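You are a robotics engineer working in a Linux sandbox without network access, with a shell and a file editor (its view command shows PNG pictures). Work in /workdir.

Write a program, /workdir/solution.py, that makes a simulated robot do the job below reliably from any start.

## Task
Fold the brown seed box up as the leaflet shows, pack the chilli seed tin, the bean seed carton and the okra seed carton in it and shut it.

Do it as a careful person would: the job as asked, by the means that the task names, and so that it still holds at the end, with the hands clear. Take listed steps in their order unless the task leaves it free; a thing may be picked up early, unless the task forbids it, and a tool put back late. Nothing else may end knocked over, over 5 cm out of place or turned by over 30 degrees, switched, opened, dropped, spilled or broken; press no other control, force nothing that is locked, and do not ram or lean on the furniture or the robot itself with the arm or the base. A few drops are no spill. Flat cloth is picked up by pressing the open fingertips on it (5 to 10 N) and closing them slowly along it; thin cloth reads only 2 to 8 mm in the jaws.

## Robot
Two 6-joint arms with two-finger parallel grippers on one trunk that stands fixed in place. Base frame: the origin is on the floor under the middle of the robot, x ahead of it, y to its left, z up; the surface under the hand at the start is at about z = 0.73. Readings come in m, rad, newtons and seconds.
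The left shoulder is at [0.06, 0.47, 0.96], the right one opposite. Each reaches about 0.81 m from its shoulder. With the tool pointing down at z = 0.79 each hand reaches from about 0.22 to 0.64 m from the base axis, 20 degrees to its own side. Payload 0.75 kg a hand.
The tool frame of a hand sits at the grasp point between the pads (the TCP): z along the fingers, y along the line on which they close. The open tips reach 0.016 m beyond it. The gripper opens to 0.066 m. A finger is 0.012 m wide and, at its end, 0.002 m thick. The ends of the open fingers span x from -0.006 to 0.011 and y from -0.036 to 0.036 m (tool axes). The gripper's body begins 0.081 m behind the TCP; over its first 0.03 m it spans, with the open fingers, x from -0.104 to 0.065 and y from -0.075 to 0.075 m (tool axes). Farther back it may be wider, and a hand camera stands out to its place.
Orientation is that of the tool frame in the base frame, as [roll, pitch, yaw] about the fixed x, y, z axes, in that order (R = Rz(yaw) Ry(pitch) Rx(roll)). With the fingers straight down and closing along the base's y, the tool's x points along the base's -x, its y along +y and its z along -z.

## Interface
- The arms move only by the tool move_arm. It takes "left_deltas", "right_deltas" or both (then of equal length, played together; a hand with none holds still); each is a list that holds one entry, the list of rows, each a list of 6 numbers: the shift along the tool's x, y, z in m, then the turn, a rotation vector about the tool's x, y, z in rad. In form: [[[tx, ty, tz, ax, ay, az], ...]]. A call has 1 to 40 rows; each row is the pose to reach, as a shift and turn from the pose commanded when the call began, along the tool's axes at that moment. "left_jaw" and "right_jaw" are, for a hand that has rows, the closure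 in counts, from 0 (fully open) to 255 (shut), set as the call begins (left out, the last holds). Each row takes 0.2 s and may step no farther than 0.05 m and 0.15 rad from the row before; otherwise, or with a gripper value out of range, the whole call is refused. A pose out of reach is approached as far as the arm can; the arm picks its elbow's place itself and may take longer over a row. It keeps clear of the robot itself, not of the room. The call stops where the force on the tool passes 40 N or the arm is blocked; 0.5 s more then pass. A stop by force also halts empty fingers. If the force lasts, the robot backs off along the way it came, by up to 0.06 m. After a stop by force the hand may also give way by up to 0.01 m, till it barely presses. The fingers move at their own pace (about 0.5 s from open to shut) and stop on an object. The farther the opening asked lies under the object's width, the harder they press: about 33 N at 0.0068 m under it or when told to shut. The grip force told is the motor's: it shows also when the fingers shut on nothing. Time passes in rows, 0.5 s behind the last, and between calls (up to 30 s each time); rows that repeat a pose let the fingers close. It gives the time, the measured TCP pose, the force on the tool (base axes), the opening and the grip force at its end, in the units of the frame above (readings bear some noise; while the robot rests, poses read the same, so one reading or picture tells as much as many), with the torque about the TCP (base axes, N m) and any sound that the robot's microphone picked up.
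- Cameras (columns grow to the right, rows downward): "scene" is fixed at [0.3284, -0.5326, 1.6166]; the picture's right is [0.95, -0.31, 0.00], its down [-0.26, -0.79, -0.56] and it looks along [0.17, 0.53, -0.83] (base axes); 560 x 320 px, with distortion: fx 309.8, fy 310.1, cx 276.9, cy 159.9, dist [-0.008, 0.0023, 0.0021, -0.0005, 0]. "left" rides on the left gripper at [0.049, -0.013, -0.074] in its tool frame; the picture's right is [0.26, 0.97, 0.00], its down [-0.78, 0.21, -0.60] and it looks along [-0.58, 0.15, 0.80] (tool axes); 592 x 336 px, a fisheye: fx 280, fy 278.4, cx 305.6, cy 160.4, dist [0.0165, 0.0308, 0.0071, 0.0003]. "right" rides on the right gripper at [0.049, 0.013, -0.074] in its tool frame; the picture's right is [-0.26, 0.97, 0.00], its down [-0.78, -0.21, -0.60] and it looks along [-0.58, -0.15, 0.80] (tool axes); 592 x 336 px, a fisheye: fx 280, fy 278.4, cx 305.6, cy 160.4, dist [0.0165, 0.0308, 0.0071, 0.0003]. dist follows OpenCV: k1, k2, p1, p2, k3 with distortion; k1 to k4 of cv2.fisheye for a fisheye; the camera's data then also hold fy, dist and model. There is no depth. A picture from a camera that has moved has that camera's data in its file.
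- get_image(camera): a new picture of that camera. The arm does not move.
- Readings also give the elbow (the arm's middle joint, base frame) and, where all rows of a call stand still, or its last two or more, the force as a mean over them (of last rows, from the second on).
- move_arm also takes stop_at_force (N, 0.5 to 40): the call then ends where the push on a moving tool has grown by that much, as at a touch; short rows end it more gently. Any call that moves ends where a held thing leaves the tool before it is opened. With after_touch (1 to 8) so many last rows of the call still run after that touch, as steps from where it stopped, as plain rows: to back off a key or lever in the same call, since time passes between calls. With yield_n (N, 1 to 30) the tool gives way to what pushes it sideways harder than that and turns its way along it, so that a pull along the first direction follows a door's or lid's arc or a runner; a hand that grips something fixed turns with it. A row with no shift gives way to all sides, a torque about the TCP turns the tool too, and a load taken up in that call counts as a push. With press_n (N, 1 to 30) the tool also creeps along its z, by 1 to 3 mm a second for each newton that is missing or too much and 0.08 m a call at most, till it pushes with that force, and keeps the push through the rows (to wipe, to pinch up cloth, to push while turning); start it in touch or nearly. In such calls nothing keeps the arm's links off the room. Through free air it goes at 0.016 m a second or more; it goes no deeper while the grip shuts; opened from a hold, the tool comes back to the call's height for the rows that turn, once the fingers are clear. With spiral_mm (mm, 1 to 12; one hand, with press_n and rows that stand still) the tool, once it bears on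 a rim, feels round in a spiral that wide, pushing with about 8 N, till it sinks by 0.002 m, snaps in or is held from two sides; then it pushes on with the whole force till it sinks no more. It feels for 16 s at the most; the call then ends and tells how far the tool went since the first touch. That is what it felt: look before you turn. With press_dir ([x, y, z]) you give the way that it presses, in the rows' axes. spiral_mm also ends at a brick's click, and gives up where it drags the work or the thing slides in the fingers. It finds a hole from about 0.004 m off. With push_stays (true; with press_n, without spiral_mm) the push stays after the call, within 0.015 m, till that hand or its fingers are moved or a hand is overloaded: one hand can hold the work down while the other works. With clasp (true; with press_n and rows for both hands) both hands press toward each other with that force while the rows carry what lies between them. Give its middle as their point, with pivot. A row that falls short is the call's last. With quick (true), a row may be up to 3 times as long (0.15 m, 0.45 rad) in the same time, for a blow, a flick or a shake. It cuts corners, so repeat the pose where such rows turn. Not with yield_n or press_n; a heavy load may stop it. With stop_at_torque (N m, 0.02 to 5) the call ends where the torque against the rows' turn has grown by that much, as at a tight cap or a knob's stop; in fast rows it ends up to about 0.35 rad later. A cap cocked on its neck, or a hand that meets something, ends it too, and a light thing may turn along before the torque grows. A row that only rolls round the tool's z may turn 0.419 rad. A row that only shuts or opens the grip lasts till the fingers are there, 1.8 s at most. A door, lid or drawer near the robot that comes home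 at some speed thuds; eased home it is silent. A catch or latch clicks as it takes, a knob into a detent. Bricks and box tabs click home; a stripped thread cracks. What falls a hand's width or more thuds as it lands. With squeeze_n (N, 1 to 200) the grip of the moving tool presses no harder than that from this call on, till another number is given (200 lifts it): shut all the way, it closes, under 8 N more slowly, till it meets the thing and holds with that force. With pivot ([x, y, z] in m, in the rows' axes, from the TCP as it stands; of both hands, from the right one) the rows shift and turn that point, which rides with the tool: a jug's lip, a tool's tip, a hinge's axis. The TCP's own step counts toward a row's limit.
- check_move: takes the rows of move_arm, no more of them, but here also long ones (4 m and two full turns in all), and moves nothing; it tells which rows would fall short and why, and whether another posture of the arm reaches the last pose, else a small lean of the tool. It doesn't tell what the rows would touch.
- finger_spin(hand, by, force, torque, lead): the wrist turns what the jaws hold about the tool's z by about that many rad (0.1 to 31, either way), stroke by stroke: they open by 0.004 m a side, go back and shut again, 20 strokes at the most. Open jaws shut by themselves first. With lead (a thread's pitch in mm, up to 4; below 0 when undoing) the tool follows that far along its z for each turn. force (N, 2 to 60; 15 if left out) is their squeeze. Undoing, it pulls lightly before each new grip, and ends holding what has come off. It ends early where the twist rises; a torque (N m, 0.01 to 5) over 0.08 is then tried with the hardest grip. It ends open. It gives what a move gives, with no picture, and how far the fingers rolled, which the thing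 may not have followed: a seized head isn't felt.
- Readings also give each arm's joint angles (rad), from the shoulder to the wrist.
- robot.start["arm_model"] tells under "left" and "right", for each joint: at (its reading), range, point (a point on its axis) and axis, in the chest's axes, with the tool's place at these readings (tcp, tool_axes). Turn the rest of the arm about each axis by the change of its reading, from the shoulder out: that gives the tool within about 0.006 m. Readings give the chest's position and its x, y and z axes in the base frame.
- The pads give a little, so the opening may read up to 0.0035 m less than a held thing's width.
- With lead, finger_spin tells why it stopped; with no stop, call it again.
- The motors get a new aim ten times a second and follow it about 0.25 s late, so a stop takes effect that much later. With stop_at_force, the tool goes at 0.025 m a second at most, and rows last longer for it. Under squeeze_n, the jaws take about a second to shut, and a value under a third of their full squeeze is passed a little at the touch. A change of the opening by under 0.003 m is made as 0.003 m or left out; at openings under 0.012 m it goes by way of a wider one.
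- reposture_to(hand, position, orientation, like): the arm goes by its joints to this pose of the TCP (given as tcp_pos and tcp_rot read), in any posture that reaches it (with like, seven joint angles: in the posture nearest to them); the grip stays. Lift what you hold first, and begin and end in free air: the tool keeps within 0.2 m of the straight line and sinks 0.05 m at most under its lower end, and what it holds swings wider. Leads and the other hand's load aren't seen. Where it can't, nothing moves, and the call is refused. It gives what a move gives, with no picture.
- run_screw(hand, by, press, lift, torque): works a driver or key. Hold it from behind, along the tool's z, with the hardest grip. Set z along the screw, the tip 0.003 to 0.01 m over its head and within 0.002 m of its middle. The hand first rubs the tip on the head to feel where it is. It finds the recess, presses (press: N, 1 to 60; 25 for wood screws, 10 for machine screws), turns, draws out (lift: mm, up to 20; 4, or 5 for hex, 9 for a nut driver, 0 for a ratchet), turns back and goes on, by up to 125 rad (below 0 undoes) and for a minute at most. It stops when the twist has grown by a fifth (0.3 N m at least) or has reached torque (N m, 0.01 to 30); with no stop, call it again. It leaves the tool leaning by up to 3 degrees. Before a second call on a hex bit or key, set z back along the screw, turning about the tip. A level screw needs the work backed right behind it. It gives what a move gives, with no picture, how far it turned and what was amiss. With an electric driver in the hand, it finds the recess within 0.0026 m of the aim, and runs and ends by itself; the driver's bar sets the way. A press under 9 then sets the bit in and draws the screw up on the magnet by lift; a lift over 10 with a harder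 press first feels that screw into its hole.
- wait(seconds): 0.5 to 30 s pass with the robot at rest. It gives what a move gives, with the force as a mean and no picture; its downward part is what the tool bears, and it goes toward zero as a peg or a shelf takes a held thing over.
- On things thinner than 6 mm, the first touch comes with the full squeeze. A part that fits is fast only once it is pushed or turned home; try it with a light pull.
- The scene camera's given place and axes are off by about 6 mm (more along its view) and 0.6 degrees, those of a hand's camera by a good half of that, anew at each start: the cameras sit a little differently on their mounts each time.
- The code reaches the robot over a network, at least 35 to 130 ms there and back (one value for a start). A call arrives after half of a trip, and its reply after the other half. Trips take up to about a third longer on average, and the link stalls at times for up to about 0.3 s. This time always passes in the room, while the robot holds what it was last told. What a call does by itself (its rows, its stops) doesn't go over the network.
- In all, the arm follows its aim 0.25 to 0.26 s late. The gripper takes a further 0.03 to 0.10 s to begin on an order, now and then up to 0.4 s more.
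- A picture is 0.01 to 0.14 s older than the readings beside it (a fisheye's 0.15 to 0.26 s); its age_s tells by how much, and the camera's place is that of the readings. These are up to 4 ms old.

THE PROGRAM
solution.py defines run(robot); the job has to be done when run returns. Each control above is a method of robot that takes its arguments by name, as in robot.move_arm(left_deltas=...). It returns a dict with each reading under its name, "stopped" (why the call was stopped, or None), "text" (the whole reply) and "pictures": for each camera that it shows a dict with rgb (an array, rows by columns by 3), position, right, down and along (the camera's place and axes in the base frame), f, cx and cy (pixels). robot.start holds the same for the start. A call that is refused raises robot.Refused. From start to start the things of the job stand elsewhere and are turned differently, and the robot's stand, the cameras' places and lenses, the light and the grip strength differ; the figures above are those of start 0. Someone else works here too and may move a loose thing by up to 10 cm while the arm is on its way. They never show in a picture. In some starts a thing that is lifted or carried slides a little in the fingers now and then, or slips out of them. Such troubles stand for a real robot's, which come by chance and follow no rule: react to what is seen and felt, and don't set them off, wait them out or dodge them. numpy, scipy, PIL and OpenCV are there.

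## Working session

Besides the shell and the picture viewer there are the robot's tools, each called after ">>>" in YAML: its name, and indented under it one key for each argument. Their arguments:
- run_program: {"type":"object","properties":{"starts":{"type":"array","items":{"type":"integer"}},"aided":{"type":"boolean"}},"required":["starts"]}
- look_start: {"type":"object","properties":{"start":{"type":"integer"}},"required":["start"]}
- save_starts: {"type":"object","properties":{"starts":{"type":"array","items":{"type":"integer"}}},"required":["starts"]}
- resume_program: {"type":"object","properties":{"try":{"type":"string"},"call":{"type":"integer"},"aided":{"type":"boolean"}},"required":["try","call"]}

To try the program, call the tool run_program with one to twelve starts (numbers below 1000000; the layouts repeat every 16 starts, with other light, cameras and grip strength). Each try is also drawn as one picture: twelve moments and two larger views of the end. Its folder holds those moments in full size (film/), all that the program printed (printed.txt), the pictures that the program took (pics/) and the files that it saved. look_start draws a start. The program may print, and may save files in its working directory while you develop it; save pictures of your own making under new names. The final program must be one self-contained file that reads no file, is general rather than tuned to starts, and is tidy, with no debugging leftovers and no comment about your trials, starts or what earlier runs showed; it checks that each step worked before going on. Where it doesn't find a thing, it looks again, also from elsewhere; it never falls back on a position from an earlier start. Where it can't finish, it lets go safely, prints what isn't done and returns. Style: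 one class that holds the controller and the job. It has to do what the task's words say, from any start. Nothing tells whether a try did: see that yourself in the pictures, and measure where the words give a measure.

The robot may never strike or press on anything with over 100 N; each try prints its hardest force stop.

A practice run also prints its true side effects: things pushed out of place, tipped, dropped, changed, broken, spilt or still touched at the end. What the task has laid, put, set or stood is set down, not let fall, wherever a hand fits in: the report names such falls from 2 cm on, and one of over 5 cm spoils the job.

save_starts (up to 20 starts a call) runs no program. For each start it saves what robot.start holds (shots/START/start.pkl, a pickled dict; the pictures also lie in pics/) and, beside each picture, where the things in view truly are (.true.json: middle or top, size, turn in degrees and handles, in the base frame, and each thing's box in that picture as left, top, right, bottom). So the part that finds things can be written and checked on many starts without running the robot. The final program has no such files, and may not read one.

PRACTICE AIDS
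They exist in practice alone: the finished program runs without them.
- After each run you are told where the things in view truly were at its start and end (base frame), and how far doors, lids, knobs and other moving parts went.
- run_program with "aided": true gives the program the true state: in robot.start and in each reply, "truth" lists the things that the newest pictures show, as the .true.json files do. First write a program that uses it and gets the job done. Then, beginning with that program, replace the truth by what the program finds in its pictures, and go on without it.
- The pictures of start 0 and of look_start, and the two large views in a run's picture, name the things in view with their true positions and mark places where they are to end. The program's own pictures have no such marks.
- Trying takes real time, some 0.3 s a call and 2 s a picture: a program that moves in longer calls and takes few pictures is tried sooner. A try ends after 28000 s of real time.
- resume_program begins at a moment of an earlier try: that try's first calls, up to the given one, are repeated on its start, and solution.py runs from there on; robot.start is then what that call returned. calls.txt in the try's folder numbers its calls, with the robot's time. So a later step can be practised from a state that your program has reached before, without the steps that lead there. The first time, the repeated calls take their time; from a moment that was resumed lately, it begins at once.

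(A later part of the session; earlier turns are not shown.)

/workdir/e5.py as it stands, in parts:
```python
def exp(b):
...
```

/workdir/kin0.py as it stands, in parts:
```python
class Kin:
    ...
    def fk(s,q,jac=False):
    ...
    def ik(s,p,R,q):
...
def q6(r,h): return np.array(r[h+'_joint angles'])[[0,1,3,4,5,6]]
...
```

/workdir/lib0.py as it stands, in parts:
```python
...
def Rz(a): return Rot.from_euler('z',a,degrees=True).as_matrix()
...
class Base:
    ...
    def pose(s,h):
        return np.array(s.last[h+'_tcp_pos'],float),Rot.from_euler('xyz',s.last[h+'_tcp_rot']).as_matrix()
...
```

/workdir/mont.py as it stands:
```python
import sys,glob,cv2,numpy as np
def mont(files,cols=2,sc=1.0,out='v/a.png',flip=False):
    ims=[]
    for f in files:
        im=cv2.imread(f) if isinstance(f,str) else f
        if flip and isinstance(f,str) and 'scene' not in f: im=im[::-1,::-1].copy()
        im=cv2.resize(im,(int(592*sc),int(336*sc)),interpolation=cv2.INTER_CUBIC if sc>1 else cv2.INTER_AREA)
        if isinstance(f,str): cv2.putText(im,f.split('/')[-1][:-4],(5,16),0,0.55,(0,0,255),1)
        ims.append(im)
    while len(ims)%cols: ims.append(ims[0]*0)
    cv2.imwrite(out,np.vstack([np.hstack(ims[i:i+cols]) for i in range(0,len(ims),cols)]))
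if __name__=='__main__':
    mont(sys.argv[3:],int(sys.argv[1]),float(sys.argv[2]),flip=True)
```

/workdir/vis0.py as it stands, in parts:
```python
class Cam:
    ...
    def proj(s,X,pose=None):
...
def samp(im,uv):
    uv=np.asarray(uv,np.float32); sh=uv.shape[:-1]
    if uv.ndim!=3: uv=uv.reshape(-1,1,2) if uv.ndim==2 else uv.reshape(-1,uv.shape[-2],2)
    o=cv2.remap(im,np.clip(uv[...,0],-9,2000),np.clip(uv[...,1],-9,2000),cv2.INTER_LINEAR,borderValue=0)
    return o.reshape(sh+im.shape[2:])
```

View /workdir/v/a.png

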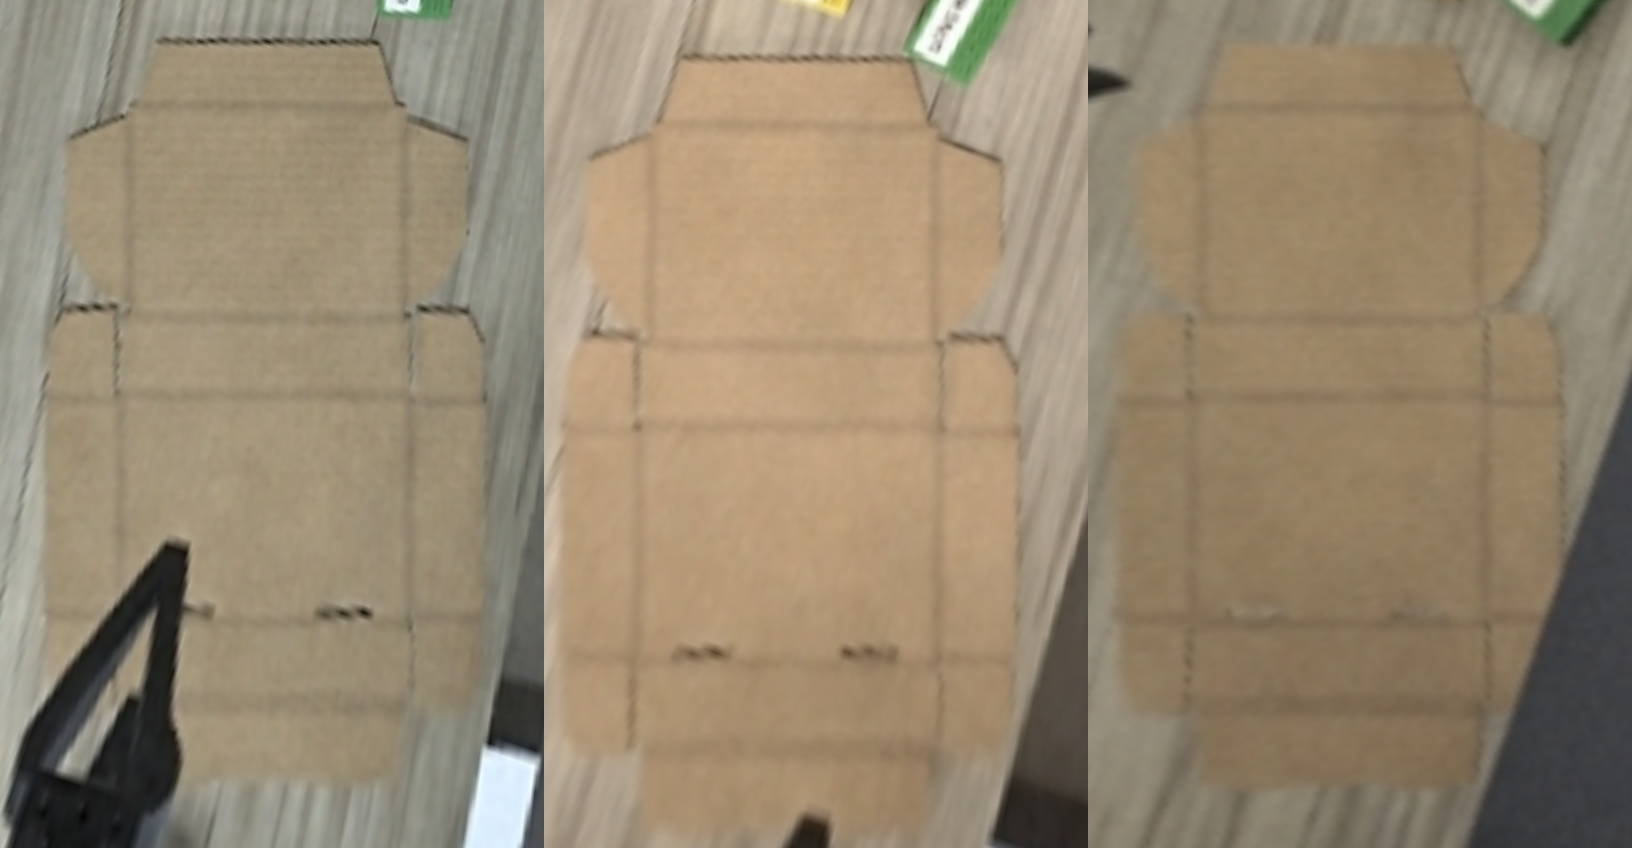

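```bash
cd /workdir; cat > vis1.py <<'E'
HALF=[(0,-173.5),(87,-173.5),(87,-126.5),None,(93,-126.5),(130,-126.5),(139.5,-108),(139.5,104),(130,122),(104,122),None,(106,131),(112,139),(121,155),(124,172),(124,232),(87,246),None,(80,252.5),(69,292.5),(0,292.5)]
CREASES=[((91.5,-64),(91.5,64)),((0,71.5),(86,71.5)),((0,119.5),(82,119.5)),((0,252.5),(76,252.5)),((87,128),(87,240)),((97,68),(136,68)),((97,-68),(136,-68)),((0,-123),(82,-123)),((0,-71.5),(26,-71.5))]
def model(step=6):
    P=[];N=[];K=[]
    segs=[(a,b,0) for a,b in zip(HALF,HALF[1:]) if a and b]+[(a,b,1) for a,b in CREASES]
    for a,b,k in segs:
        a=np.array(a,float);b=np.array(b,float);L=np.linalg.norm(b-a);n=max(1,int(round(L/step)));d=(b-a)/L
        for t in (np.arange(n)+.5)/n:
            for s in (1,-1):
                p=a+(b-a)*t;P.append([p[0]*s,p[1],2.8]);N.append([d[1]*s,-d[0],0]);K.append(k)
    return np.array(P)*1e-3,np.array(N),np.array(K)
def prep(c):
    im=cv2.GaussianBlur(c.rgb.astype(np.float32),(0,0),0.8)
    c.lum=im.mean(2); L=np.log(im+4); c.a=L[...,0]-L[...,2]; c.im=im
    ref=np.percentile(c.lum[:150],60)
    dark=cv2.morphologyEx((c.lum<0.55*ref).astype(np.uint8),cv2.MORPH_OPEN,np.ones((7,7)))
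    c.ok=1-cv2.dilate(dark,np.ones((5,5))).astype(np.float32)
def match(c,pose,P,N,K,rng):
    u=c.proj(P,pose); T=np.cross([0,0,1],N)
    t=c.proj(P+T*1e-3,pose)-u; m=c.proj(P+N*1e-3,pose)-u
    n=np.c_[t[:,1],-t[:,0]]/np.linalg.norm(t,axis=1)[:,None]; sc=(n*m).sum(1); n*=np.sign(sc)[:,None]; sc=np.abs(sc)
    w=6; o=np.arange(-rng-w,rng+w+1); G=u[:,None]+n[:,None]*o[None,:,None]
    A=samp(c.a,G); ok=samp(c.ok,G)>0.99; I=samp(c.im,G)
    idx=[];U=[];W=[]
    for i in np.where((ok.sum(1)>2*w)&(sc>0.25))[0]:
        if K[i]==0:
            ker=np.r_[np.ones(w),0,-np.ones(w)]/w
            s=np.correlate(A[i],ker)*(np.correlate(~ok[i],np.ones(2*w+1))==0); j=s.argmax()
            if s[j]<0.1: continue
            x=I[i,j:j+2*w+1]; out=x[-3:].mean(0); f=x[:,0]-x[:,2]*out[0]/out[2]; hi=f[:3].mean()
            if hi<8: continue
            d=np.clip(f[2:-2]/hi,0,1).sum()-.5+2-w+j-rng
            idx.append(i);U.append(u[i]+n[i]*d);W.append(1)
        elif rng<=8:
            hw=max(2.0,3.0*sc[i]); oo=np.arange(-int(rng+2*hw+1),int(rng+2*hw+1)+1); g=u[i]+n[i]*oo[:,None]
            g=g[None]+t[i]*np.linspace(-2.5,2.5,5)[:,None,None]
            if samp(c.ok,g).min()<.99: continue
            l=np.log(samp(c.lum,g).mean(0)); x=np.arange(-int(2*hw),int(2*hw)+1)/hw*1.4; ker=(x*x-1)*np.exp(-x*x/2); ker-=ker.mean(); ker/=np.abs(ker).sum()/2
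            s=np.correlate(l,ker); j=s.argmax()
            if s[j]<0.015 or j in (0,len(s)-1): continue
            d=j-(len(s)-1)/2+0.5*(s[j-1]-s[j+1])/(s[j-1]-2*s[j]+s[j+1])
            idx.append(i);U.append(u[i]+n[i]*d);W.append(1/max(1.2,0.5*sc[i]))
    return np.array(idx,int),np.array(U).reshape(-1,2),n[idx],np.array(W)
def perturb(pose,x,ctr):
    Q=Rot.from_rotvec(x[3:]).as_matrix(); return ctr+Q@(pose[0]-ctr)+x[:3],Q@pose[1]
def fitpose(c,pose0,ctr,P,N,K,sig=(0.01,0.06),x=None,rngs=(45,30,20,12,8,5,4)):
    x=np.zeros(6) if x is None else x; S=np.repeat(sig,3)
    for rng in rngs:
        i,U,n,W=match(c,perturb(pose0,x,ctr),P,N,K,rng)
        if len(i)<8: return None
        f=lambda x:((c.proj(P[i],perturb(pose0,x,ctr))-U)*n).sum(1)*W
        for it in range(5):
            r=f(x); J=np.array([(f(x+e*1e-5)-r)/1e-5 for e in np.eye(6)]).T
            k=max(0.8,rng/5); w=1/(1+(r/k)**2)/k**2
            H=J.T@(J*w[:,None])+np.diag(1/S**2)
            x=x-np.linalg.solve(H,J.T@(w*r)+x/S**2)
    return x,H,f(x),(i,U,n,W)
def boxpose(T):
    T={t['name'].replace('brown seed box','').strip():t for t in T}
    M={'':(0,0),'right front ear':(115.7,-97.3),'left front ear':(-115.7,-97.3),'right back ear':(115.7,95),'left back ear':(-115.7,95),'right side':(115.7,0),'left side':(-115.7,0),'lid':(0,186.2),'lid flap':(0,272.2),'front wall':(0,-95.7),'back wall':(0,95.7),'inner wall':(0,-150.1),'wall top':(0,-123.2),'right lid wing':(105.2,189.1),'left lid wing':(-105.2,189.1)}
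    a=np.array([complex(*M[n])*1e-3 for n in M if n in T]);b=np.array([complex(*T[n]['centre'][:2]) for n in M if n in T])
    r=((b-b.mean())*(a-a.mean()).conj()).sum(); r/=abs(r); o=b.mean()-r*a.mean()
    return np.array([o.real,o.imag,0.73]),Rz(np.degrees(np.angle(r)))
E
cat > all.py <<'E'
exec(''.join(open(f'/workdir/{f}.py').read() for f in ('lib0','kin0','ctl0','vis0','vis1')))
from mont import mont
E
cat > an3.py <<'E'
from all import *
P,N,K=model(); OUT={}; ims=[]; acc=0;wt=0
gx,gy=np.meshgrid(np.arange(-150,150,.333),np.arange(305,-190,-.333)); GX=np.stack([gx,gy,gx*0+2.8],-1)*1e-3
for st in (14,12,11):
    L=pickle.load(open(f'runs/007_start{st}/log.pkl','rb')); B=boxpose(L['start']['truth']); prev=last=L['start']
    for n,a,r in L['log']:
        if n!='get_image': prev=last;last=r; continue
        h=a['camera']
        if h=='scene': continue
        c=Cam(r['pictures'][h]); prep(c); ctr=np.array(last[h+'_tcp_pos'])
        PW=P@B[1].T+B[0]
        o=fitpose(c,(c.p,c.R),ctr,PW,N@B[1].T,K)
        if o is None: continue
        x,H,res,m=o; pose=perturb((c.p,c.R),x,ctr); sdv=np.sqrt(np.diag(np.linalg.inv(H)))
        good=(np.abs(res)<1).mean()
        if st==14 and h=='left': print(h,(x[:3]*1e3).round(1),np.degrees(x[3:]).round(1),len(res),good.round(2),(sdv[:3]*1e3).round(1))
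        if good>0.7 and len(res)>40:
            OUT.setdefault((st,h),[]).append(dict(x=x,H=H,r=last,prev=prev,cam=(c.p,c.R),m=m,B=B,pic=r['pictures'][h]))
            uv=c.proj(GX@B[1].T+B[0],pose); d=GX@B[1].T+B[0]-pose[0]; w=samp(c.ok,uv)*(np.abs(d[...,2])/np.linalg.norm(d,axis=-1)**3)**1.5
            acc=acc+samp(c.rgb,uv)*w[...,None]; wt=wt+w
        im=c.rgb[...,::-1].copy()
        for u in c.proj(PW,pose): cv2.circle(im,tuple(np.round(u).astype(int)),1,(255,0,0),-1)
        ims.append(im)
pickle.dump(OUT,open('fits.pkl','wb')); print({k:len(v) for k,v in OUT.items()})
mont(ims[::15],3,0.9)
im=(acc/(wt[...,None]+1e-9))[...,::-1].astype(np.uint8).copy()
for p in P*1e3: cv2.circle(im,(int(round((p[0]+150)/.333)),int(round((305-p[1])/.333))),1,(255,0,0),-1)
cv2.imwrite('v/b.png',im)
E
python3 an3.py
```

```text
left [ 7.4  3.9 -4.2] [ 2.7 -1.4 -2.5] 215 0.75 [0.4 0.7 0.5]
left [ 6.5  1.7 -7.1] [ 3.4 -1.2 -1.9] 221 0.72 [0.2 0.4 0.2]
left [ 3.8 -3.8 -7.1] [ 3.5 -0.8 -3.6] 216 0.82 [0.3 0.4 0.3]
left [ 6.1  1.  -8.2] [ 3.4 -1.  -2.2] 224 0.71 [0.4 0.6 0.4]
left [ 2.7 -0.4 -8. ] [ 3.  -0.7 -3.4] 218 0.81 [0.2 0.5 0.6]
left [ 0.1 -0.6 -9.2] [ 3.1 -0.3 -4.2] 246 0.72 [0.3 0.2 0.2]
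left [  0.2  -4.3 -10.9] [ 3.5 -0.5 -3.6] 193 0.69 [0.2 0.3 0.2]
left [ -4.   -2.6 -11.5] [ 3.5 -1.  -2.5] 318 0.75 [0.4 0.3 0.5]
left [-3.2  0.3 -8.1] [ 3.4 -1.3 -3.9] 228 0.71 [0.3 0.2 0.4]
left [ 4.3  0.4 -6.3] [ 3.9 -1.1 -2.9] 240 0.8 [0.2 0.3 0.3]
left [ -3.8  -4.8 -10.4] [ 3.1  0.1 -3.7] 246 0.81 [0.4 0.3 0.4]
left [ 7.8  3.3 -3.7] [ 2.8 -1.8 -1.9] 257 0.82 [0.4 0.7 0.4]
left [  0.2  -1.4 -11. ] [ 3.4 -0.2 -3.1] 218 0.84 [0.4 0.3 0.6]
left [ 5.3  2.7 -7.5] [ 3.3 -0.9 -1.8] 213 0.7 [0.2 0.4 0.2]
left [ 0.1 -2.4 -9.7] [ 3.7 -0.8 -2.7] 363 0.77 [0.4 0.2 0.4]
left [  2.    0.1 -10.3] [ 3.2 -1.1 -3. ] 215 0.85 [0.1 0.2 0.2]
left [ 3.7 -0.8 -8.7] [ 3.  -1.  -3.5] 198 0.71 [0.2 0.6 0.2]
left [-1.6  0.5 -8.1] [ 3.7 -2.2 -2.7] 154 0.74 [0.7 0.7 0.4]
left [ 3.   0.2 -9.2] [ 3.6 -1.3 -1.5] 229 0.84 [0.4 0.7 0.3]
left [ 2.9 -1.6 -7.8] [ 4.1 -2.1 -2.5] 120 0.68 [0.8 1.2 0.3]
left [ 7.4  3.5 -5.7] [ 2.4 -2.  -3.2] 197 0.76 [0.3 0.4 0.2]
left [ 7.7 -1.7 -4.2] [ 3.5 -1.9 -2. ] 180 0.84 [0.2 0.5 0.2]
left [ 1.7  0.9 -9. ] [ 3.6 -1.3 -3. ] 96 0.96 [0.3 0.6 0.2]
left [ -4.1  -1.  -11.3] [ 2.5  0.  -4.1] 262 0.84 [0.3 0.1 0.4]
left [ 3.7  0.7 -6.7] [ 3.6 -1.3 -3.6] 243 0.72 [0.3 0.2 0.3]
left [-1.1 -0.4 -9.8] [ 3.3 -1.1 -3.5] 227 0.74 [0.5 0.4 0.5]
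left [ 7.7  2.3 -3.9] [ 3.2 -1.1 -2.7] 190 0.79 [0.3 0.4 0.4]
left [ 5.2  4.5 -5.9] [ 2.9 -1.1 -2.3] 209 0.72 [0.2 0.4 0.2]
left [ 3.5 -2.5 -7.7] [ 3.3 -1.4 -3.2] 237 0.87 [0.2 0.2 0.3]
left [ 2.5 -0.8 -9.4] [ 3.5 -1.  -2.7] 315 0.81 [0.4 0.3 0.5]
{(14, 'left'): 28, (14, 'right'): 28, (12, 'left'): 27, (12, 'right'): 25, (11, 'left'): 23, (11, 'right'): 28}
```

View /workdir/v/b.png

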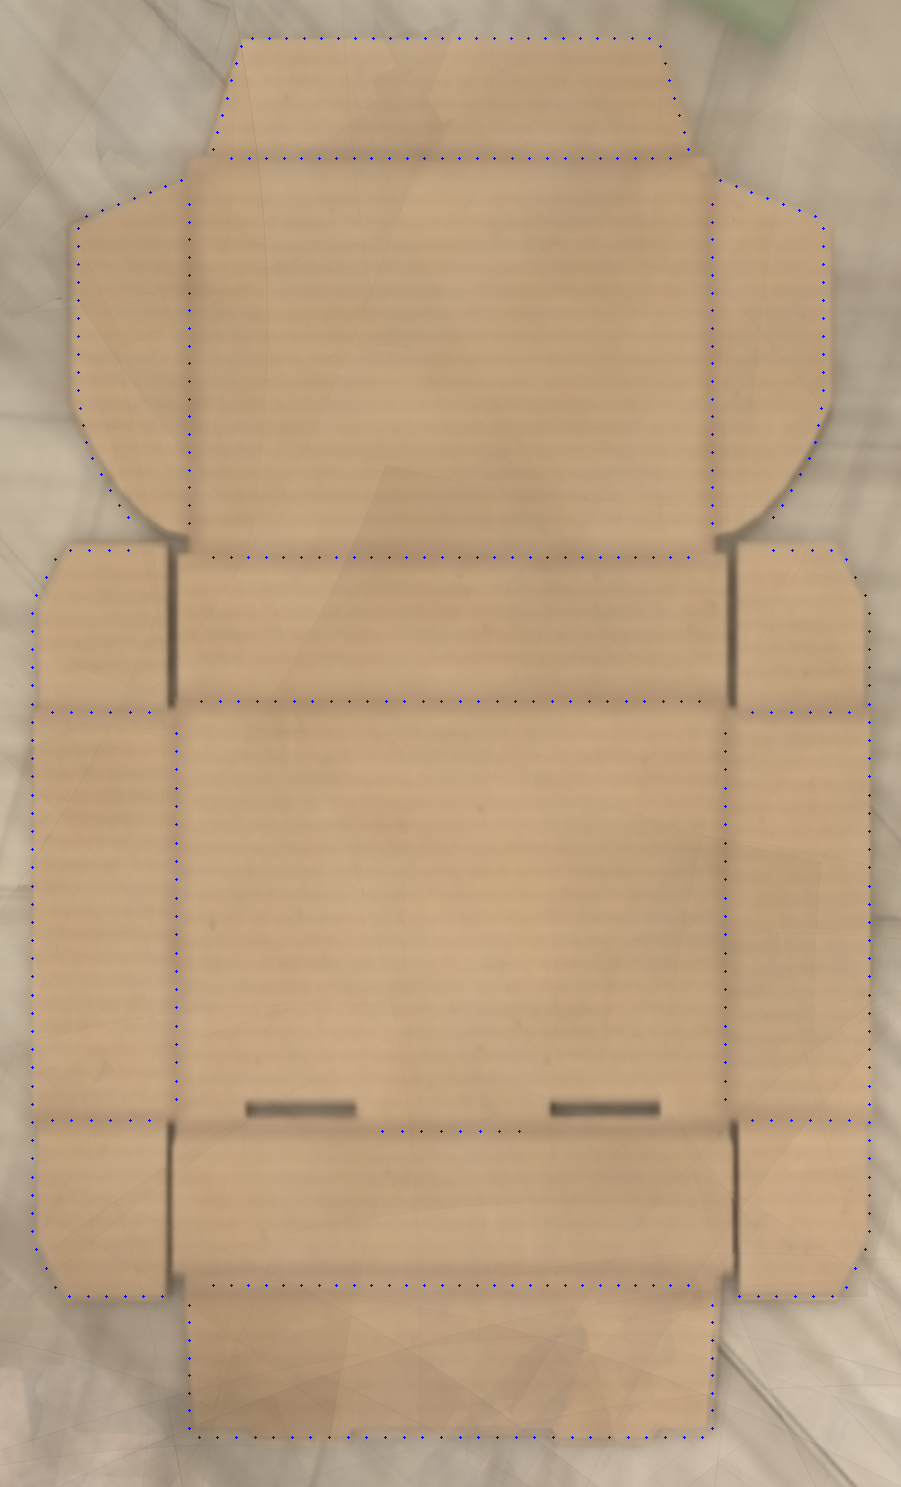

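```bash
cd /workdir; python3 - <<'E'
s=open('vis1.py').read()
a=s.index('HALF=');b=s.index('\n',a)
s=s[:a]+"HALF=[(0,-171.5),(32,-171.5),None,(36,-173.5),(66,-173.5),None,(70,-171.5),(88,-171.5),(88,-128),None,(96,-126.5),(128,-126.5),(138.5,-108),(138.5,104),(128,124.5),(104,124.5),None,(106,133),(116,147),(126,170),(126,231),(89,246),None,(80,252.5),(69,292.5),(0,292.5)]"+s[b:]
s=s.replace("P=[];N=[];K=[]","P=[];N=[];K=[];model.seg=[]").replace("K.append(k)","K.append(k);model.seg.append((*a,*b))")
open('vis1.py','w').write(s)
s=open('an3.py').read()
s=s.replace("        if st==14 and h=='left': print","        if 0: print").replace("            uv=c.proj(GX","""            i,U,n_,W=m; sc=((c.proj(PW[i]+N[i]@B[1].T*1e-3,pose)-c.proj(PW[i],pose))*n_).sum(1)
            for k,rr,s_ in zip(i,res/W,sc):
                if s_>1.2: RES.setdefault(model.seg[k],[]).append(-rr/s_)
            continue
            uv=c.proj(GX""").replace("OUT={};","OUT={};RES={};")
s=s[:s.index('mont(ims')]+"for k,v in sorted(RES.items()): print(np.array(k),len(v),np.median(v).round(2),end=';')\n"
open('an3.py','w').write(s)
E
python3 an3.py | tr -s ' '
cat > an4.py <<'E'
from all import *
from scipy.optimize import least_squares
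F=pickle.load(open('fits.pkl','rb'))
def grav(K,q):
    t,_,J,P=K.fk(q,True)
    M=[(1,(P[1]+P[2])/2,0.8),(2,(P[2]+P[4])/2,0.74),(5,(P[4]+t)/2,0.75)]
    return np.array([sum(m*np.cross(c-P[j],[0,0,-9.81])@J[3:,j] for k,c,m in M if k>=j) for j in range(6)])
for (st,h),D in F.items():
    K=Kin(pickle.load(open(f'shots/{st}/start.pkl','rb'))['arm_model'][h])
    blocks={k:[] for k in ('joint','mount','base','grav','play')};Y=[];Wt=[]
    for d in D:
        q=q6(d['r'],h); p,R,J,_=K.fk(q,True); g=grav(K,q); dq=np.sign(q-q6(d['prev'],h))
        sk=lambda v:np.cross(np.eye(3),v).T
        blocks['joint'].append(J); blocks['grav'].append((J*g)[:,[1,2,3,4]]); blocks['play'].append(J*dq)
        blocks['mount'].append(np.block([[R,sk(p-d['cam'][0])@R],[R*0,R]]))
        blocks['base'].append(np.block([[np.eye(3),sk(p-K.pt[1])],[R*0,np.eye(3)]]))
        C=np.linalg.inv(d['H'])*2+np.diag([.3e-3]*3+[2e-3]*3)**2
        Y.append(d['x']);Wt.append(np.linalg.cholesky(np.linalg.inv(C)).T)
    pr=dict(joint=[.04]*6,mount=[.003]*3+[.006]*3,base=[.005]*3+[.01]*3,grav=[.005,.005,.05,.05],play=[.01]*6)
    for use in (['joint','mount'],['joint','mount','base'],['joint','mount','base','grav'],['joint','mount','base','grav','play']):
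        A=np.concatenate([blocks[u] for u in use],2); s=np.concatenate([pr[u] for u in use])
        AA=np.vstack([w@a for w,a in zip(Wt,A)]+[np.diag(1/s)]); yy=np.concatenate([w@y for w,y in zip(Wt,Y)]+[s*0])
        x=np.linalg.lstsq(AA,yy,rcond=None)[0]; r=np.array(Y)-A@x
        print(st,h,len(use),(np.median(np.abs(r),0)*1.48e3).round(1),'chi',((AA@x-yy)**2).sum().round(),(x*1e3).round(0 if len(use)<4 else 1) if len(use) in(2,5) else '')
E
python3 an4.py | tr -s ' '
```

```text
{(14, 'left'): 30, (14, 'right'): 30, (12, 'left'): 30, (12, 'right'): 30, (11, 'left'): 28, (11, 'right'): 30}
[ 0. -171.5 32. -171.5] 53 -0.6;[ 0. -123. 82. -123.] 314 2.0;[ 0. -71.5 26. -71.5] 157 -0.87;[ 0. 71.5 86. 71.5] 784 0.09;[ 0. 119.5 82. 119.5] 486 -0.03;[ 0. 252.5 76. 252.5] 53 -0.76;[ 36. -173.5 66. -173.5] 53 0.16;[ 69. 292.5 0. 292.5] 25 -0.19;[ 70. -171.5 88. -171.5] 29 -0.91;[ 80. 252.5 69. 292.5] 34 1.61;[ 87. 128. 87. 240.] 189 -0.21;[ 88. -171.5 88. -128. ] 107 0.26;[ 91.5 -64. 91.5 64. ] 821 -0.14;[ 96. -126.5 128. -126.5] 110 0.25;[ 97. -68. 136. -68.] 157 -0.56;[ 97. 68. 136. 68.] 109 -0.3;[106. 133. 116. 147.] 52 -1.74;[116. 147. 126. 170.] 63 -0.21;[126. 170. 126. 231.] 98 0.32;[126. 231. 89. 246.] 35 -0.24;[ 128. -126.5 138.5 -108. ] 73 -0.43;[128. 124.5 104. 124.5] 72 0.17;[ 138.5 -108. 138.5 104. ] 704 0.22;[138.5 104. 128. 124.5] 58 -0.45;14 left 2 [0.9 1.6 0.7 5.7 3.1 3.7] chi 651.0 [ 12. 14. -19. -56. 30. -15. -4. 2. 5. 5. 10. 1.]
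14 left 3 [0.4 0.6 0.6 2.4 2.9 2.9] chi 153.0 
14 left 4 [0.4 0.5 0.6 2.7 2.7 2.9] chi 147.0 
14 left 5 [0.5 0.6 0.6 2.8 2.5 2.9] chi 144.0 [ 18.7 2.4 -3.5 -54.6 22. -9.3 -2.9 1.7 5.2 3.7 7.4 0.3 6.9 -1.4 0.7 3. -1.5 -1.2 -0.1 2.4 3.1 2.1 -0.2 -0.2 0.1 -0.1 0.2 -0.2]
14 right 2 [ 1.4 1.7 1.2 11.8 5.1 6.2] chi 594.0 [-30. -10. 3. 82. -1. 28. 1. 3. 1. -2. -2. 0.]
14 right 3 [0.6 0.8 0.7 3.2 2.3 3.3] chi 210.0 
14 right 4 [0.5 0.8 0.6 3.8 1.8 3.4] chi 205.0 
14 right 5 [0.5 0.7 0.7 3.8 1.9 3.1] chi 197.0 [-22.3 6.3 -10.1 75.2 -2.4 34.8 0.1 3. 1.4 0.2 3.1 0.3 1.1 -5.8 -0.8 15.7 4.6 -1.4 -0.4 1.2 6.8 4.3 -0.1 0. -0.5 0.2 -0.3 -0.5]
12 left 2 [0.5 0.6 0.4 2.6 2.7 2.7] chi 133.0 [ 10. 6. -11. -18. 0. 33. -2. 1. -8. 4. 3. -0.]
12 left 3 [0.7 0.5 0.5 1.6 2.1 2. ] chi 93.0 
12 left 4 [0.7 0.5 0.6 1.6 2.4 2. ] chi 89.0 
12 left 5 [0.7 0.5 0.6 1.6 2.1 2. ] chi 88.0 [ 5.2 5.3 -12.5 -17.8 -0.9 28.1 -2. 0.9 -7.3 4.6 2.7 -0.6 -1.7 -2.5 0.3 0.8 -1. -0.3 -0.2 1.9 2.5 -0.1 -0. 0.1 -0. 0. 0.1 0.2]
12 right 2 [1.4 1.1 0.6 3.6 6.3 2.2] chi 426.0 [ 14. -8. 19. -27. -42. 12. -4. 5. -1. -1. -8. -0.]
12 right 3 [0.5 0.6 0.8 2.4 2.2 2.3] chi 170.0 
12 right 4 [0.6 0.7 0.8 2.6 1.8 2.4] chi 166.0 
12 right 5 [0.6 0.7 0.7 2.7 2.1 1.9] chi 160.0 [ 7.5 6.5 2.9 -24.9 -39.8 7.6 -4.3 4.2 0.2 -2.7 -5.7 -0.9 -5.7 -0.7 -0.3 3.4 -8.3 0.5 -0.2 1.3 3. -1.4 -0.1 0. -0.6 0. -0.4 -0.3]
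11 left 2 [1.2 1.7 0.9 5. 3.5 2.2] chi 329.0 [-15. 1. -5. 29. 17. 24. 1. 0. -1. -2. -3. -1.]
11 left 3 [0.6 0.7 0.9 3.9 3.7 1.7] chi 169.0 
11 left 4 [0.6 0.8 0.9 4.3 3.3 1.7] chi 153.0 
11 left 5 [0.5 0.7 0.7 3.5 2.9 1.6] chi 140.0 [-11.5 -17.8 16. 29. 13.8 27.3 2. -0. -3.9 -1.3 -4.3 -0.8 4.3 -2.6 -3.5 -0.2 -2.3 0.7 1.4 -1.2 -1.4 -3.1 -0.2 -0.5 -0.7 -0. -0.4 -0.1]
11 right 2 [ 2.2 1.7 1.7 9.2 13.3 5.6] chi 907.0 [ -7. 5. -19. 15. 27. -0. -1. -1. -3. -7. -2. 1.]
11 right 3 [1. 1.1 1.2 5.7 2.8 3.2] chi 341.0 
11 right 4 [0.9 1.1 1.1 4.8 3.1 3.1] chi 309.0 
11 right 5 [0.9 0.9 0.9 4.7 3. 2.5] chi 300.0 [ -1.3 17.7 -25. 7.4 20.1 5. -1.2 -0.2 -1.5 -2.6 -1.3 0.1 5.1 -2.8 2.1 11.8 14.9 -0.1 -1.5 3.7 1.5 -0.6 -0.3 -0.5 -0.6 -0.4 -0.8 0.4]
```

```bash
cd /workdir; python3 - <<'E'
s=open('vis1.py').read()
a=s.index('HALF=');b=s.index('def model')
s=s[:a]+"""HALF=[(0,-171),(32,-171),None,(36,-173.6),(66,-173.6),None,(70,-171),(88.2,-171),(88.2,-128),None,(96,-126.7),(127.5,-126.7),(138.7,-106.5),(138.7,103),(127.5,124.6),(104,124.6),None,(106,135),(115.6,147.5),(126.3,170),(126.3,231),(89,245.7),None,(82,252.5),(70.5,292.5),(0,292.5)]
CREASES=[((91.5,-64),(91.5,64)),((0,71.5),(86,71.5)),((0,119.5),(82,119.5)),((0,253),(76,253)),((87,128),(87,240)),((97,68.2),(136,68.2)),((97,-67.6),(136,-67.6)),((0,-70.8),(26,-70.8))]
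"""+s[b:]
open('vis1.py','w').write(s)
E
python3 an3.py | head -1
cat > an5.py <<'E'
from all import *
def tips(rgb):
    g=cv2.GaussianBlur(rgb.astype(np.float32),(0,0),0.7)[...,0]
    ref=np.median(g[:150]); m=cv2.morphologyEx((g<0.68*ref).astype(np.uint8),cv2.MORPH_OPEN,np.ones((3,3)))
    return m
o=[]
for i in (14,12,11,3):
    s=pickle.load(open(f'shots/{i}/start.pkl','rb')); row=[]
    for h,C in (('left',((215,95),(400,135))),('right',((220,135),(400,95)))):
        im=s['pictures'][h]['rgb'][...,::-1]
        for x,y in C: row.append(cv2.resize(im[y-35:y+45,x-50:x+50],None,fx=3.5,fy=3.5,interpolation=cv2.INTER_CUBIC))
    o.append(np.hstack(row))
cv2.imwrite('v/a.png',np.vstack(o))
E
python3 an5.py
```

```text
{(14, 'left'): 30, (14, 'right'): 30, (12, 'left'): 30, (12, 'right'): 30, (11, 'left'): 30, (11, 'right'): 30}
```

View /workdir/v/a.png

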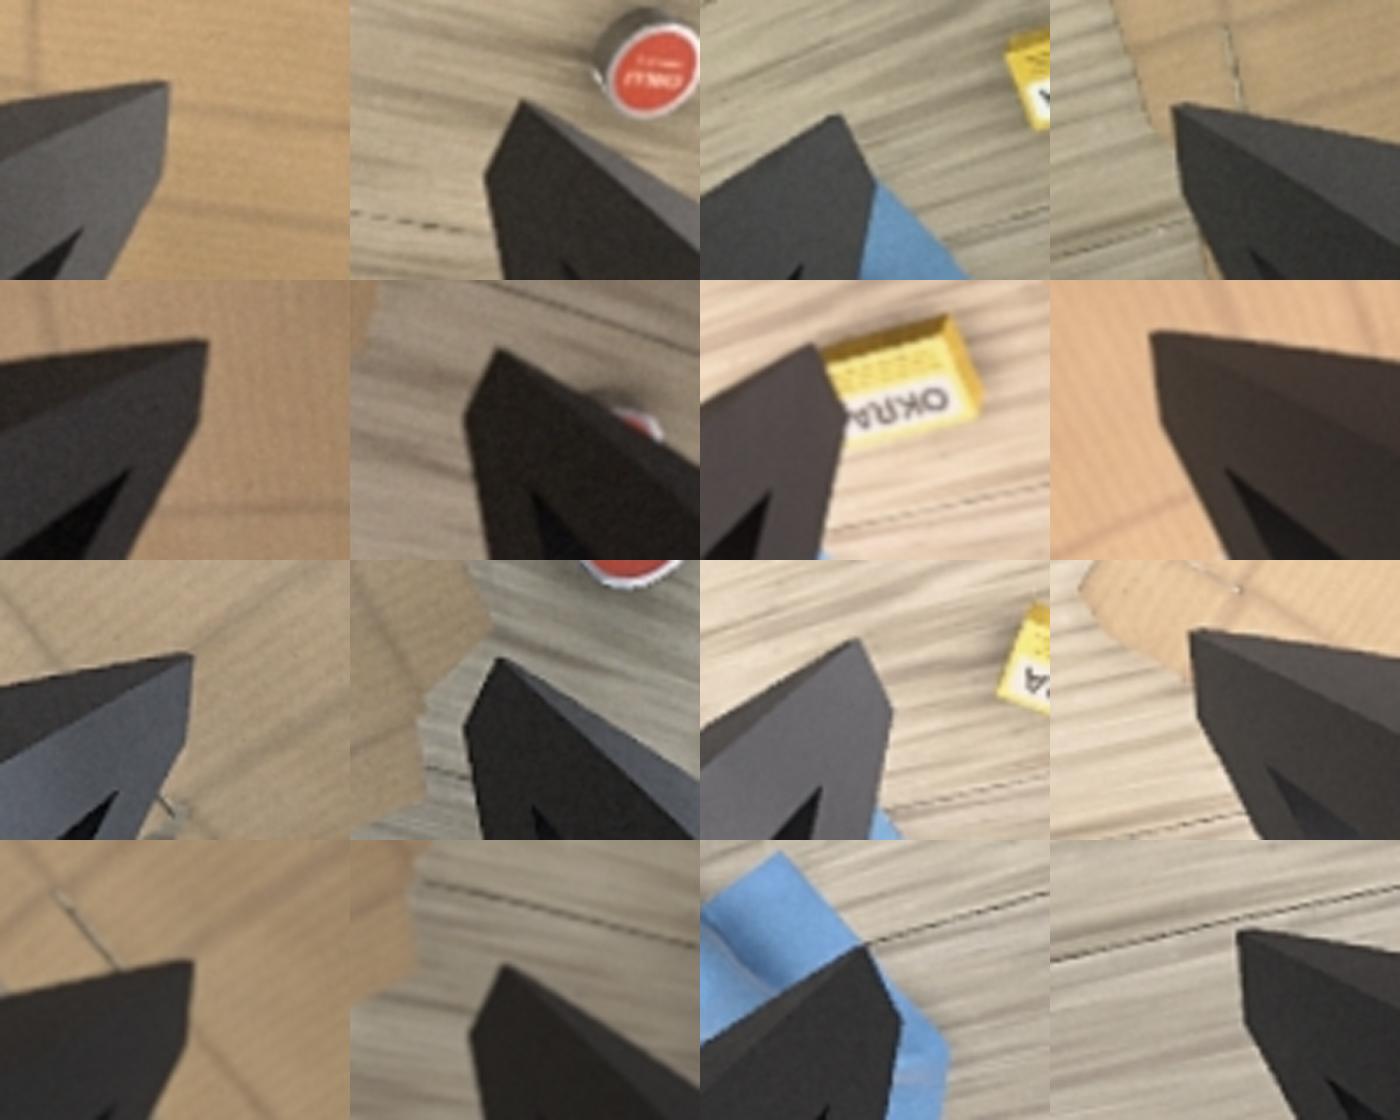

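```bash
cd /workdir; cat >> an4.py <<'E'
        if len(use)==3: globals().setdefault('MO',{})[st,h]=(x[6:12],np.sqrt(np.diag(np.linalg.inv(AA.T@AA)))[6:12])
pickle.dump(MO,open('mounts.pkl','wb'))
E
python3 an4.py | grep ' 3 \[' ; cat > an5.py <<'E'
from all import *
from scipy.optimize import least_squares
MO=pickle.load(open('mounts.pkl','rb'))
def fmodel(g):
    xa,xb,yi,zt,xc,yc,yo,xd,yd=g; P=[];T=[];S=[]
    for s in (1,-1):
        for a,b,n in (((xd,yd,-10),(xa,yo,zt),10),((xa,yi,zt),(xb,yi,zt),6),((xb,yi,zt),(xc,yc,-20),12)):
            a=np.array(a)*[1,s,1];b=np.array(b)*[1,s,1]
            for t in np.linspace(.2,.8,n) if n==6 else np.linspace(.08,.92,n): P.append(a+(b-a)*t);T.append((b-a)/np.linalg.norm(b-a)*s)
    return np.array(P)*1e-3,np.array(T)
def mp(m0,x): return m0[0]+x[:3],Rot.from_rotvec(x[3:]).as_matrix()@m0[1]
def fmatch(c,pose,P,T,rng):
    u=c.proj(P,pose);t=c.proj(P+T*1e-3,pose)-u;n=np.c_[-t[:,1],t[:,0]]/np.linalg.norm(t,axis=1)[:,None]
    w=4;o=np.arange(-rng-w,rng+w+1);I=samp(c.lum,u[:,None]+n[:,None]*o[:,None]); U=[]
    for i,l in enumerate(I):
        s=np.correlate(np.log(l+5),np.r_[-np.ones(w),0,np.ones(w)]);j=s.argmax();x=l[j:j+2*w+1];d=np.maximum(np.diff(x),0)**2
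        U.append(u[i]+n[i]*(j-rng-w+.5+(d*np.arange(2*w)).sum()/d.sum()))
    return np.array(U),n
g=np.array([7,-5,33,16,-15,33,35,17,43.]); D=[]
for i in range(16):
    s=pickle.load(open(f'shots/{i}/start.pkl','rb'))
    for h in ('left','right'):
        c=Cam(s['pictures'][h]);prep(c);p=np.array(s[h+'_tcp_pos']);R=Rot.from_euler('xyz',s[h+'_tcp_rot']).as_matrix()
        D.append(dict(k=(i,h),c=c,m0=(R.T@(c.p-p),R.T@c.R),x=np.zeros(6)))
for h in (0,1): print(np.mean([d['m0'][0] for d in D[h::2]],0)*1e3,Rot.from_matrix([d['m0'][1] for d in D[h::2]]).mean().as_rotvec())
S=np.array([.0035]*3+[.005]*3)
for it,rng in enumerate((22,16,10,6,4,4)):
    P,T=fmodel(g)
    for d in D:
        d['U'],d['n']=fmatch(d['c'],mp(d['m0'],d['x']),P,T,rng)
    def res(d,x,P): return ((d['c'].proj(P,mp(d['m0'],x))-d['U'])*d['n']).sum(1)
    def f(v):
        P,T=fmodel(v[:9]); o=[]
        for j,d in enumerate(D):
            x=v[9+6*j:15+6*j]*S; r=res(d,x,P)*2; o+=[r/np.sqrt(1+np.abs(r)/(rng/4)),x/S]
            if d['k'] in MO: o.append((x-MO[d['k']][0])/MO[d['k']][1])
        return np.concatenate(o+[(v[:9]-[7,-5,33,16,-15,33,35,17,43.])/5])
    v=least_squares(f,np.r_[g,np.concatenate([d['x']/S for d in D])],max_nfev=8).x; g=v[:9]
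    for j,d in enumerate(D): d['x']=v[9+6*j:15+6*j]*S
    print(g.round(2),np.median([np.median(np.abs(res(d,d['x'],fmodel(g)[0]))) for d in D]))
X=np.array([d['x'] for d in D])*1e3;print(X.mean(0),X.std(0))
P,T=fmodel(g)
for d in D:
    if d['k'] in MO:
        x=least_squares(lambda x:np.r_[res(d,x*S,P)*2,x],np.zeros(6),loss='soft_l1').x*S
        print(d['k'],(x*1e3).round(1),(MO[d['k']][0]*1e3).round(1))
E
python3 an5.py | tr -s ' '
```

```text
14 left 3 [0.4 0.5 0.4 2.6 2.1 2.9] chi 106.0 
14 right 3 [0.6 0.5 0.4 2.1 1.3 2.1] chi 94.0 
12 left 3 [0.6 0.4 0.6 1.1 1.9 1.5] chi 76.0 
12 right 3 [0.5 0.6 0.5 2.1 1.4 2. ] chi 97.0 
11 left 3 [0.6 0.6 1.  3.1 4.  2.3] chi 176.0 
11 right 3 [0.8 0.8 0.8 2.4 2.3 3.1] chi 175.0 
[ 48.5105 -12.9735 -73.6742] [-0.5438 -0.4188 1.2642]
[ 48.6961 12.7891 -73.3536] [-0.4485 -0.5831 1.7588]
[ 7.15 -3.06 34.33 18.12 -17.96 38.36 33.75 11.6 60.49] 0.32524033255936413
[ 8.03 -1.64 33.11 15.78 -13.77 36.45 35.67 14.08 38.17] 0.22696829298631604
[ 8.02 -1.61 32.93 15.84 -14.68 36.65 35.4 13.91 42.31] 0.12062460085600257
[ 7.68 -1.99 33.12 16.6 -14.74 36.52 35.75 13.35 45.74] 0.0816265680713069
[ 7.6 -2.14 33.23 16.97 -15.01 36.67 35.79 13.38 46.31] 0.07573408949957033
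[ 7.6 -2.15 33.24 16.98 -15.04 36.68 35.78 13.39 46.3 ] 0.07556170429983308
[-0.6126 0.6075 -1.0106 -0.6974 -0.2429 -0.2694] [2.4636 1.9514 3.5471 2.8405 2.4413 4.0244]
(11, 'left') [ 2.2 -0.3 -2. -3.5 -0.3 -0.3] [ 2. -0. -2.4 -0.8 -4.2 -0.8]
(11, 'right') [-1.8 0.6 -1.7 -1.4 -0.7 -2.6] [-1.4 0.2 -1.9 -1.5 -0.8 0.1]
(12, 'left') [-2.3 0.8 -7.3 4.2 1.4 -5.1] [-1.9 1. -7.3 4.5 2.3 -0.7]
(12, 'right') [ -3.9 3.2 -1. -3. -6.7 -11.4] [-4.3 4.1 -0.2 -3.1 -5.5 -0.8]
(14, 'left') [-2.9 1.2 4.7 -0.4 9.4 -3.5] [-2.7 1.7 4.5 3.6 6.5 0.2]
(14, 'right') [ 0.3 2.6 0.4 -1.5 2.6 -0.4] [0.2 3.1 0.2 0.1 2.5 0.2]
```

```bash
cd /workdir; cat > an6.py <<'E'
from all import *
def grav(K,q):
    t,_,J,P=K.fk(q,True)
    M=[(1,(P[1]+P[2])/2,0.8),(2,(P[2]+P[4])/2,0.74),(5,(P[4]+t)/2,0.75)]
    return np.array([sum(m*np.cross(c-P[j],[0,0,-9.81])@J[3:,j] for k,c,m in M if k>=j) for j in range(6)])
for st in (14,12,11):
  L=pickle.load(open(f'runs/007_start{st}/log.pkl','rb'))
  for h in ('left','right'):
    K=Kin(L['start']['arm_model'][h]);E=[];S=[];G=[]
    for n,a,r in L['log']:
        if n=='reposture_to' and a['hand']==h: cmd=(np.array(a['position']),Rot.from_euler('xyz',a['orientation']).as_matrix())
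        if n=='move_arm' and h+'_deltas' in a:
            rows=np.array(a[h+'_deltas'][0]); P=[(cmd[0]+cmd[1]@x[:3],cmd[1]@Rot.from_rotvec(x[3:]).as_matrix()) for x in rows]; cmd=P[-1]
            if len(P)<8 or np.abs(rows[-1]-rows[-2]).max()>1e-4: continue
            q=q6(r,h); qc=K.ik(*cmd,q)[0]; qb=K.ik(*P[-7],q)[0]
            qm=K.ik(np.array(r[h+'_tcp_pos']),Rot.from_euler('xyz',r[h+'_tcp_rot']).as_matrix(),q)[0]
            E.append(qc-qm);S.append(qc-qb);G.append(grav(K,q))
    E=np.array(E)*1e3;S=np.array(S);G=np.array(G);o=''
    for j in range(6):
        m=np.abs(S[:,j])>0.008;s=np.sign(S[m,j]);X=np.c_[s,G[m,j] if j in(1,2) else s*0+1];c=np.linalg.lstsq(X,E[m,j],rcond=None)[0]
        o+=f' | {c.round(1)} {np.std(E[m,j]-X@c):.1f}'
    print(st,h,o)
L=pickle.load(open(f'runs/006_start14/log.pkl','rb'))
for h in ('left','right'):
    K=Kin(L['start']['arm_model'][h])
    for n,a,r in L['log'][:17]:
        if n=='reposture_to' and a['hand']==h: cmd=(np.array(a['position']),Rot.from_euler('xyz',a['orientation']).as_matrix())
        if n=='move_arm' and h+'_deltas' in a:
            x=np.array(a[h+'_deltas'][0])[-1]; cmd=(cmd[0]+cmd[1]@x[:3],cmd[1]@Rot.from_rotvec(x[3:]).as_matrix())
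            q=q6(r,h); qc=K.ik(*cmd,q)[0];J=K.fk(q,True)[2]
            print(h,((qc-q)*1e3+grav(K,q)*[0,3.68,2.3,0,0,0]).round(0),(J[:3].T@r[h+'_contact_force']).round(1),(J[3:].T@r[h+'_torque']).round(2))
E
python3 an6.py | tr -s ' '
```

```text
14 left | [ 2.3 -0.2] 1.4 | [22.1 -3.5] 2.4 | [ 7.2 -2.6] 3.8 | [2.8 0.9] 2.9 | [4. 0.2] 3.3 | [3.1 0. ] 2.8
14 right | [2.8 0.2] 1.4 | [20.9 -3.6] 2.8 | [ 6.4 -1.6] 4.5 | [3.3 0.7] 3.2 | [ 3.1 -0.7] 3.6 | [ 3.8 -0.4] 3.2
12 left | [ 2.5 -0.3] 1.1 | [20.8 -3.4] 2.8 | [ 6.5 -2.1] 4.5 | [ 4. -0.2] 3.2 | [ 1.2 -0.5] 3.5 | [4.9 0.3] 3.2
12 right | [ 2.6 -0.3] 1.2 | [19. -3.4] 2.8 | [ 6.3 -2.1] 4.6 | [3.1 0.7] 2.3 | [ 3.2 -1. ] 3.9 | [ 2.7 -0.3] 3.8
11 left | [3.4 0. ] 2.0 | [19.3 -3.2] 4.3 | [ 9.1 -2.8] 6.9 | [3. 0.7] 4.6 | [2.4 2.2] 4.4 | [ 3.7 -0.2] 5.1
11 right | [ 2.3 -0.3] 2.4 | [19.8 -3.4] 3.2 | [ 9.3 -2. ] 6.1 | [3.9 1.4] 3.6 | [ 4.4 -0.3] 5.2 | [1.2 0.3] 4.7
left [ -0. 25. -5. 3. -10. -3.] [ 0.8 -0.6 2.8 -0.1 1.9 -0. ] [ 0.13 0.26 0.26 -0.08 0.28 -0.05]
left [-0. 26. -4. 5. -9. -2.] [ 0.6 -0.8 2.3 -0.1 1.6 -0. ] [ 0.1 0.23 0.23 -0.02 0.26 -0.01]
left [-0. 28. -3. 1. -9. -1.] [ 1. -1.6 2.2 -0. 1.7 -0. ] [ 0.15 0.31 0.31 -0.07 0.34 -0.04]
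left [ -0. 36. -2. 0. -10. -3.] [ 0.2 -4.1 1.6 -0.1 1.9 -0. ] [ 0.13 0.36 0.36 -0.13 0.35 -0.05]
left [-0. 43. 0. -2. -9. -0.] [ 0.5 -6.3 -0.3 0.2 1.3 -0. ] [ 0.13 0.42 0.42 -0.07 0.42 -0. ]
left [ -0. 52. -1. -3. -10. -2.] [ 0.7 -8.6 -0.6 0.3 1.7 -0. ] [ 0.21 0.47 0.47 -0.13 0.49 -0.06]
left [ 1. 58. 4. -2. -13. -2.] [ 0.6 -9.4 -0.3 0.2 1.9 -0. ] [ 0.16 0.5 0.5 -0.13 0.48 -0.03]
left [ 1. 66. 8. -4. -12. -3.] [ 0.6 -11.6 -1. 0.3 2. -0. ] [ 0.19 0.49 0.49 -0.09 0.51 -0.02]
left [ 1. 74. 7. -3. -12. -4.] [ 0.8 -12.6 -1.2 0.4 2.1 -0. ] [ 0.17 0.48 0.48 -0.1 0.48 -0.03]
right [ -3. 15. -3. 13. 4. -12.] [ 1.1 -0.4 2.9 -0.5 1.4 0. ] [-0.04 -0.07 -0.07 -0.12 -0.27 -0.08]
right [ -1. 20. -8. 14. -5. -12.] [ 0.5 -0.7 2.6 -0.5 1.1 0. ] [ 0.2 0.11 0.11 -0.05 0.34 -0.04]
right [-1. 21. -8. 5. -0. -4.] [ 0.3 -1.2 1.5 -0.3 0.9 0. ] [ 0.23 0.1 0.1 -0.11 0.31 -0.08]
right [-1. 20. -9. 6. 0. -5.] [ 1.2 -0.7 2.7 -0.5 1.4 0. ] [ 0.22 0.09 0.09 -0.09 0.32 -0.07]
right [-1. 22. -9. 8. -2. -8.] [ 0.2 -1.1 2.1 -0.4 0.9 0. ] [ 0.22 0.09 0.09 -0.09 0.33 -0.07]
right [ -1. 32. -11. 12. -2. -5.] [ 0.4 -4.1 3.2 -0.6 2.2 0. ] [-0.01 -0.01 -0.01 -0.15 -0.31 -0.09]
right [ -1. 32. -11. 12. -2. -4.] [ 0.7 -4.1 3.2 -0.6 2.3 0. ] [-0.02 0. 0. -0.12 -0.28 -0.07]
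right [ -1. 32. -11. 12. -4. -4.] [ 0.7 -4.2 3. -0.6 2.3 0. ] [ 0. 0.03 0.03 -0.13 -0.24 -0.06]
right [ -1. 32. -11. 12. -4. -4.] [ 0.8 -4.4 2.9 -0.5 2.3 0. ] [ 0. -0.02 -0.02 -0.13 -0.26 -0.09]
right [ 17. 33. -18. 4. -4. 10.] [-2.2 -4.6 4.3 -1. 1.5 0. ] [ 0.21 0.1 0.1 -0.11 0.28 -0.07]
right [ 20. 33. -20. -0. -3. 11.] [-2. -3.3 5. -1.2 1.4 0. ] [-0.01 0.07 0.07 -0. -0.01 0.04]
```

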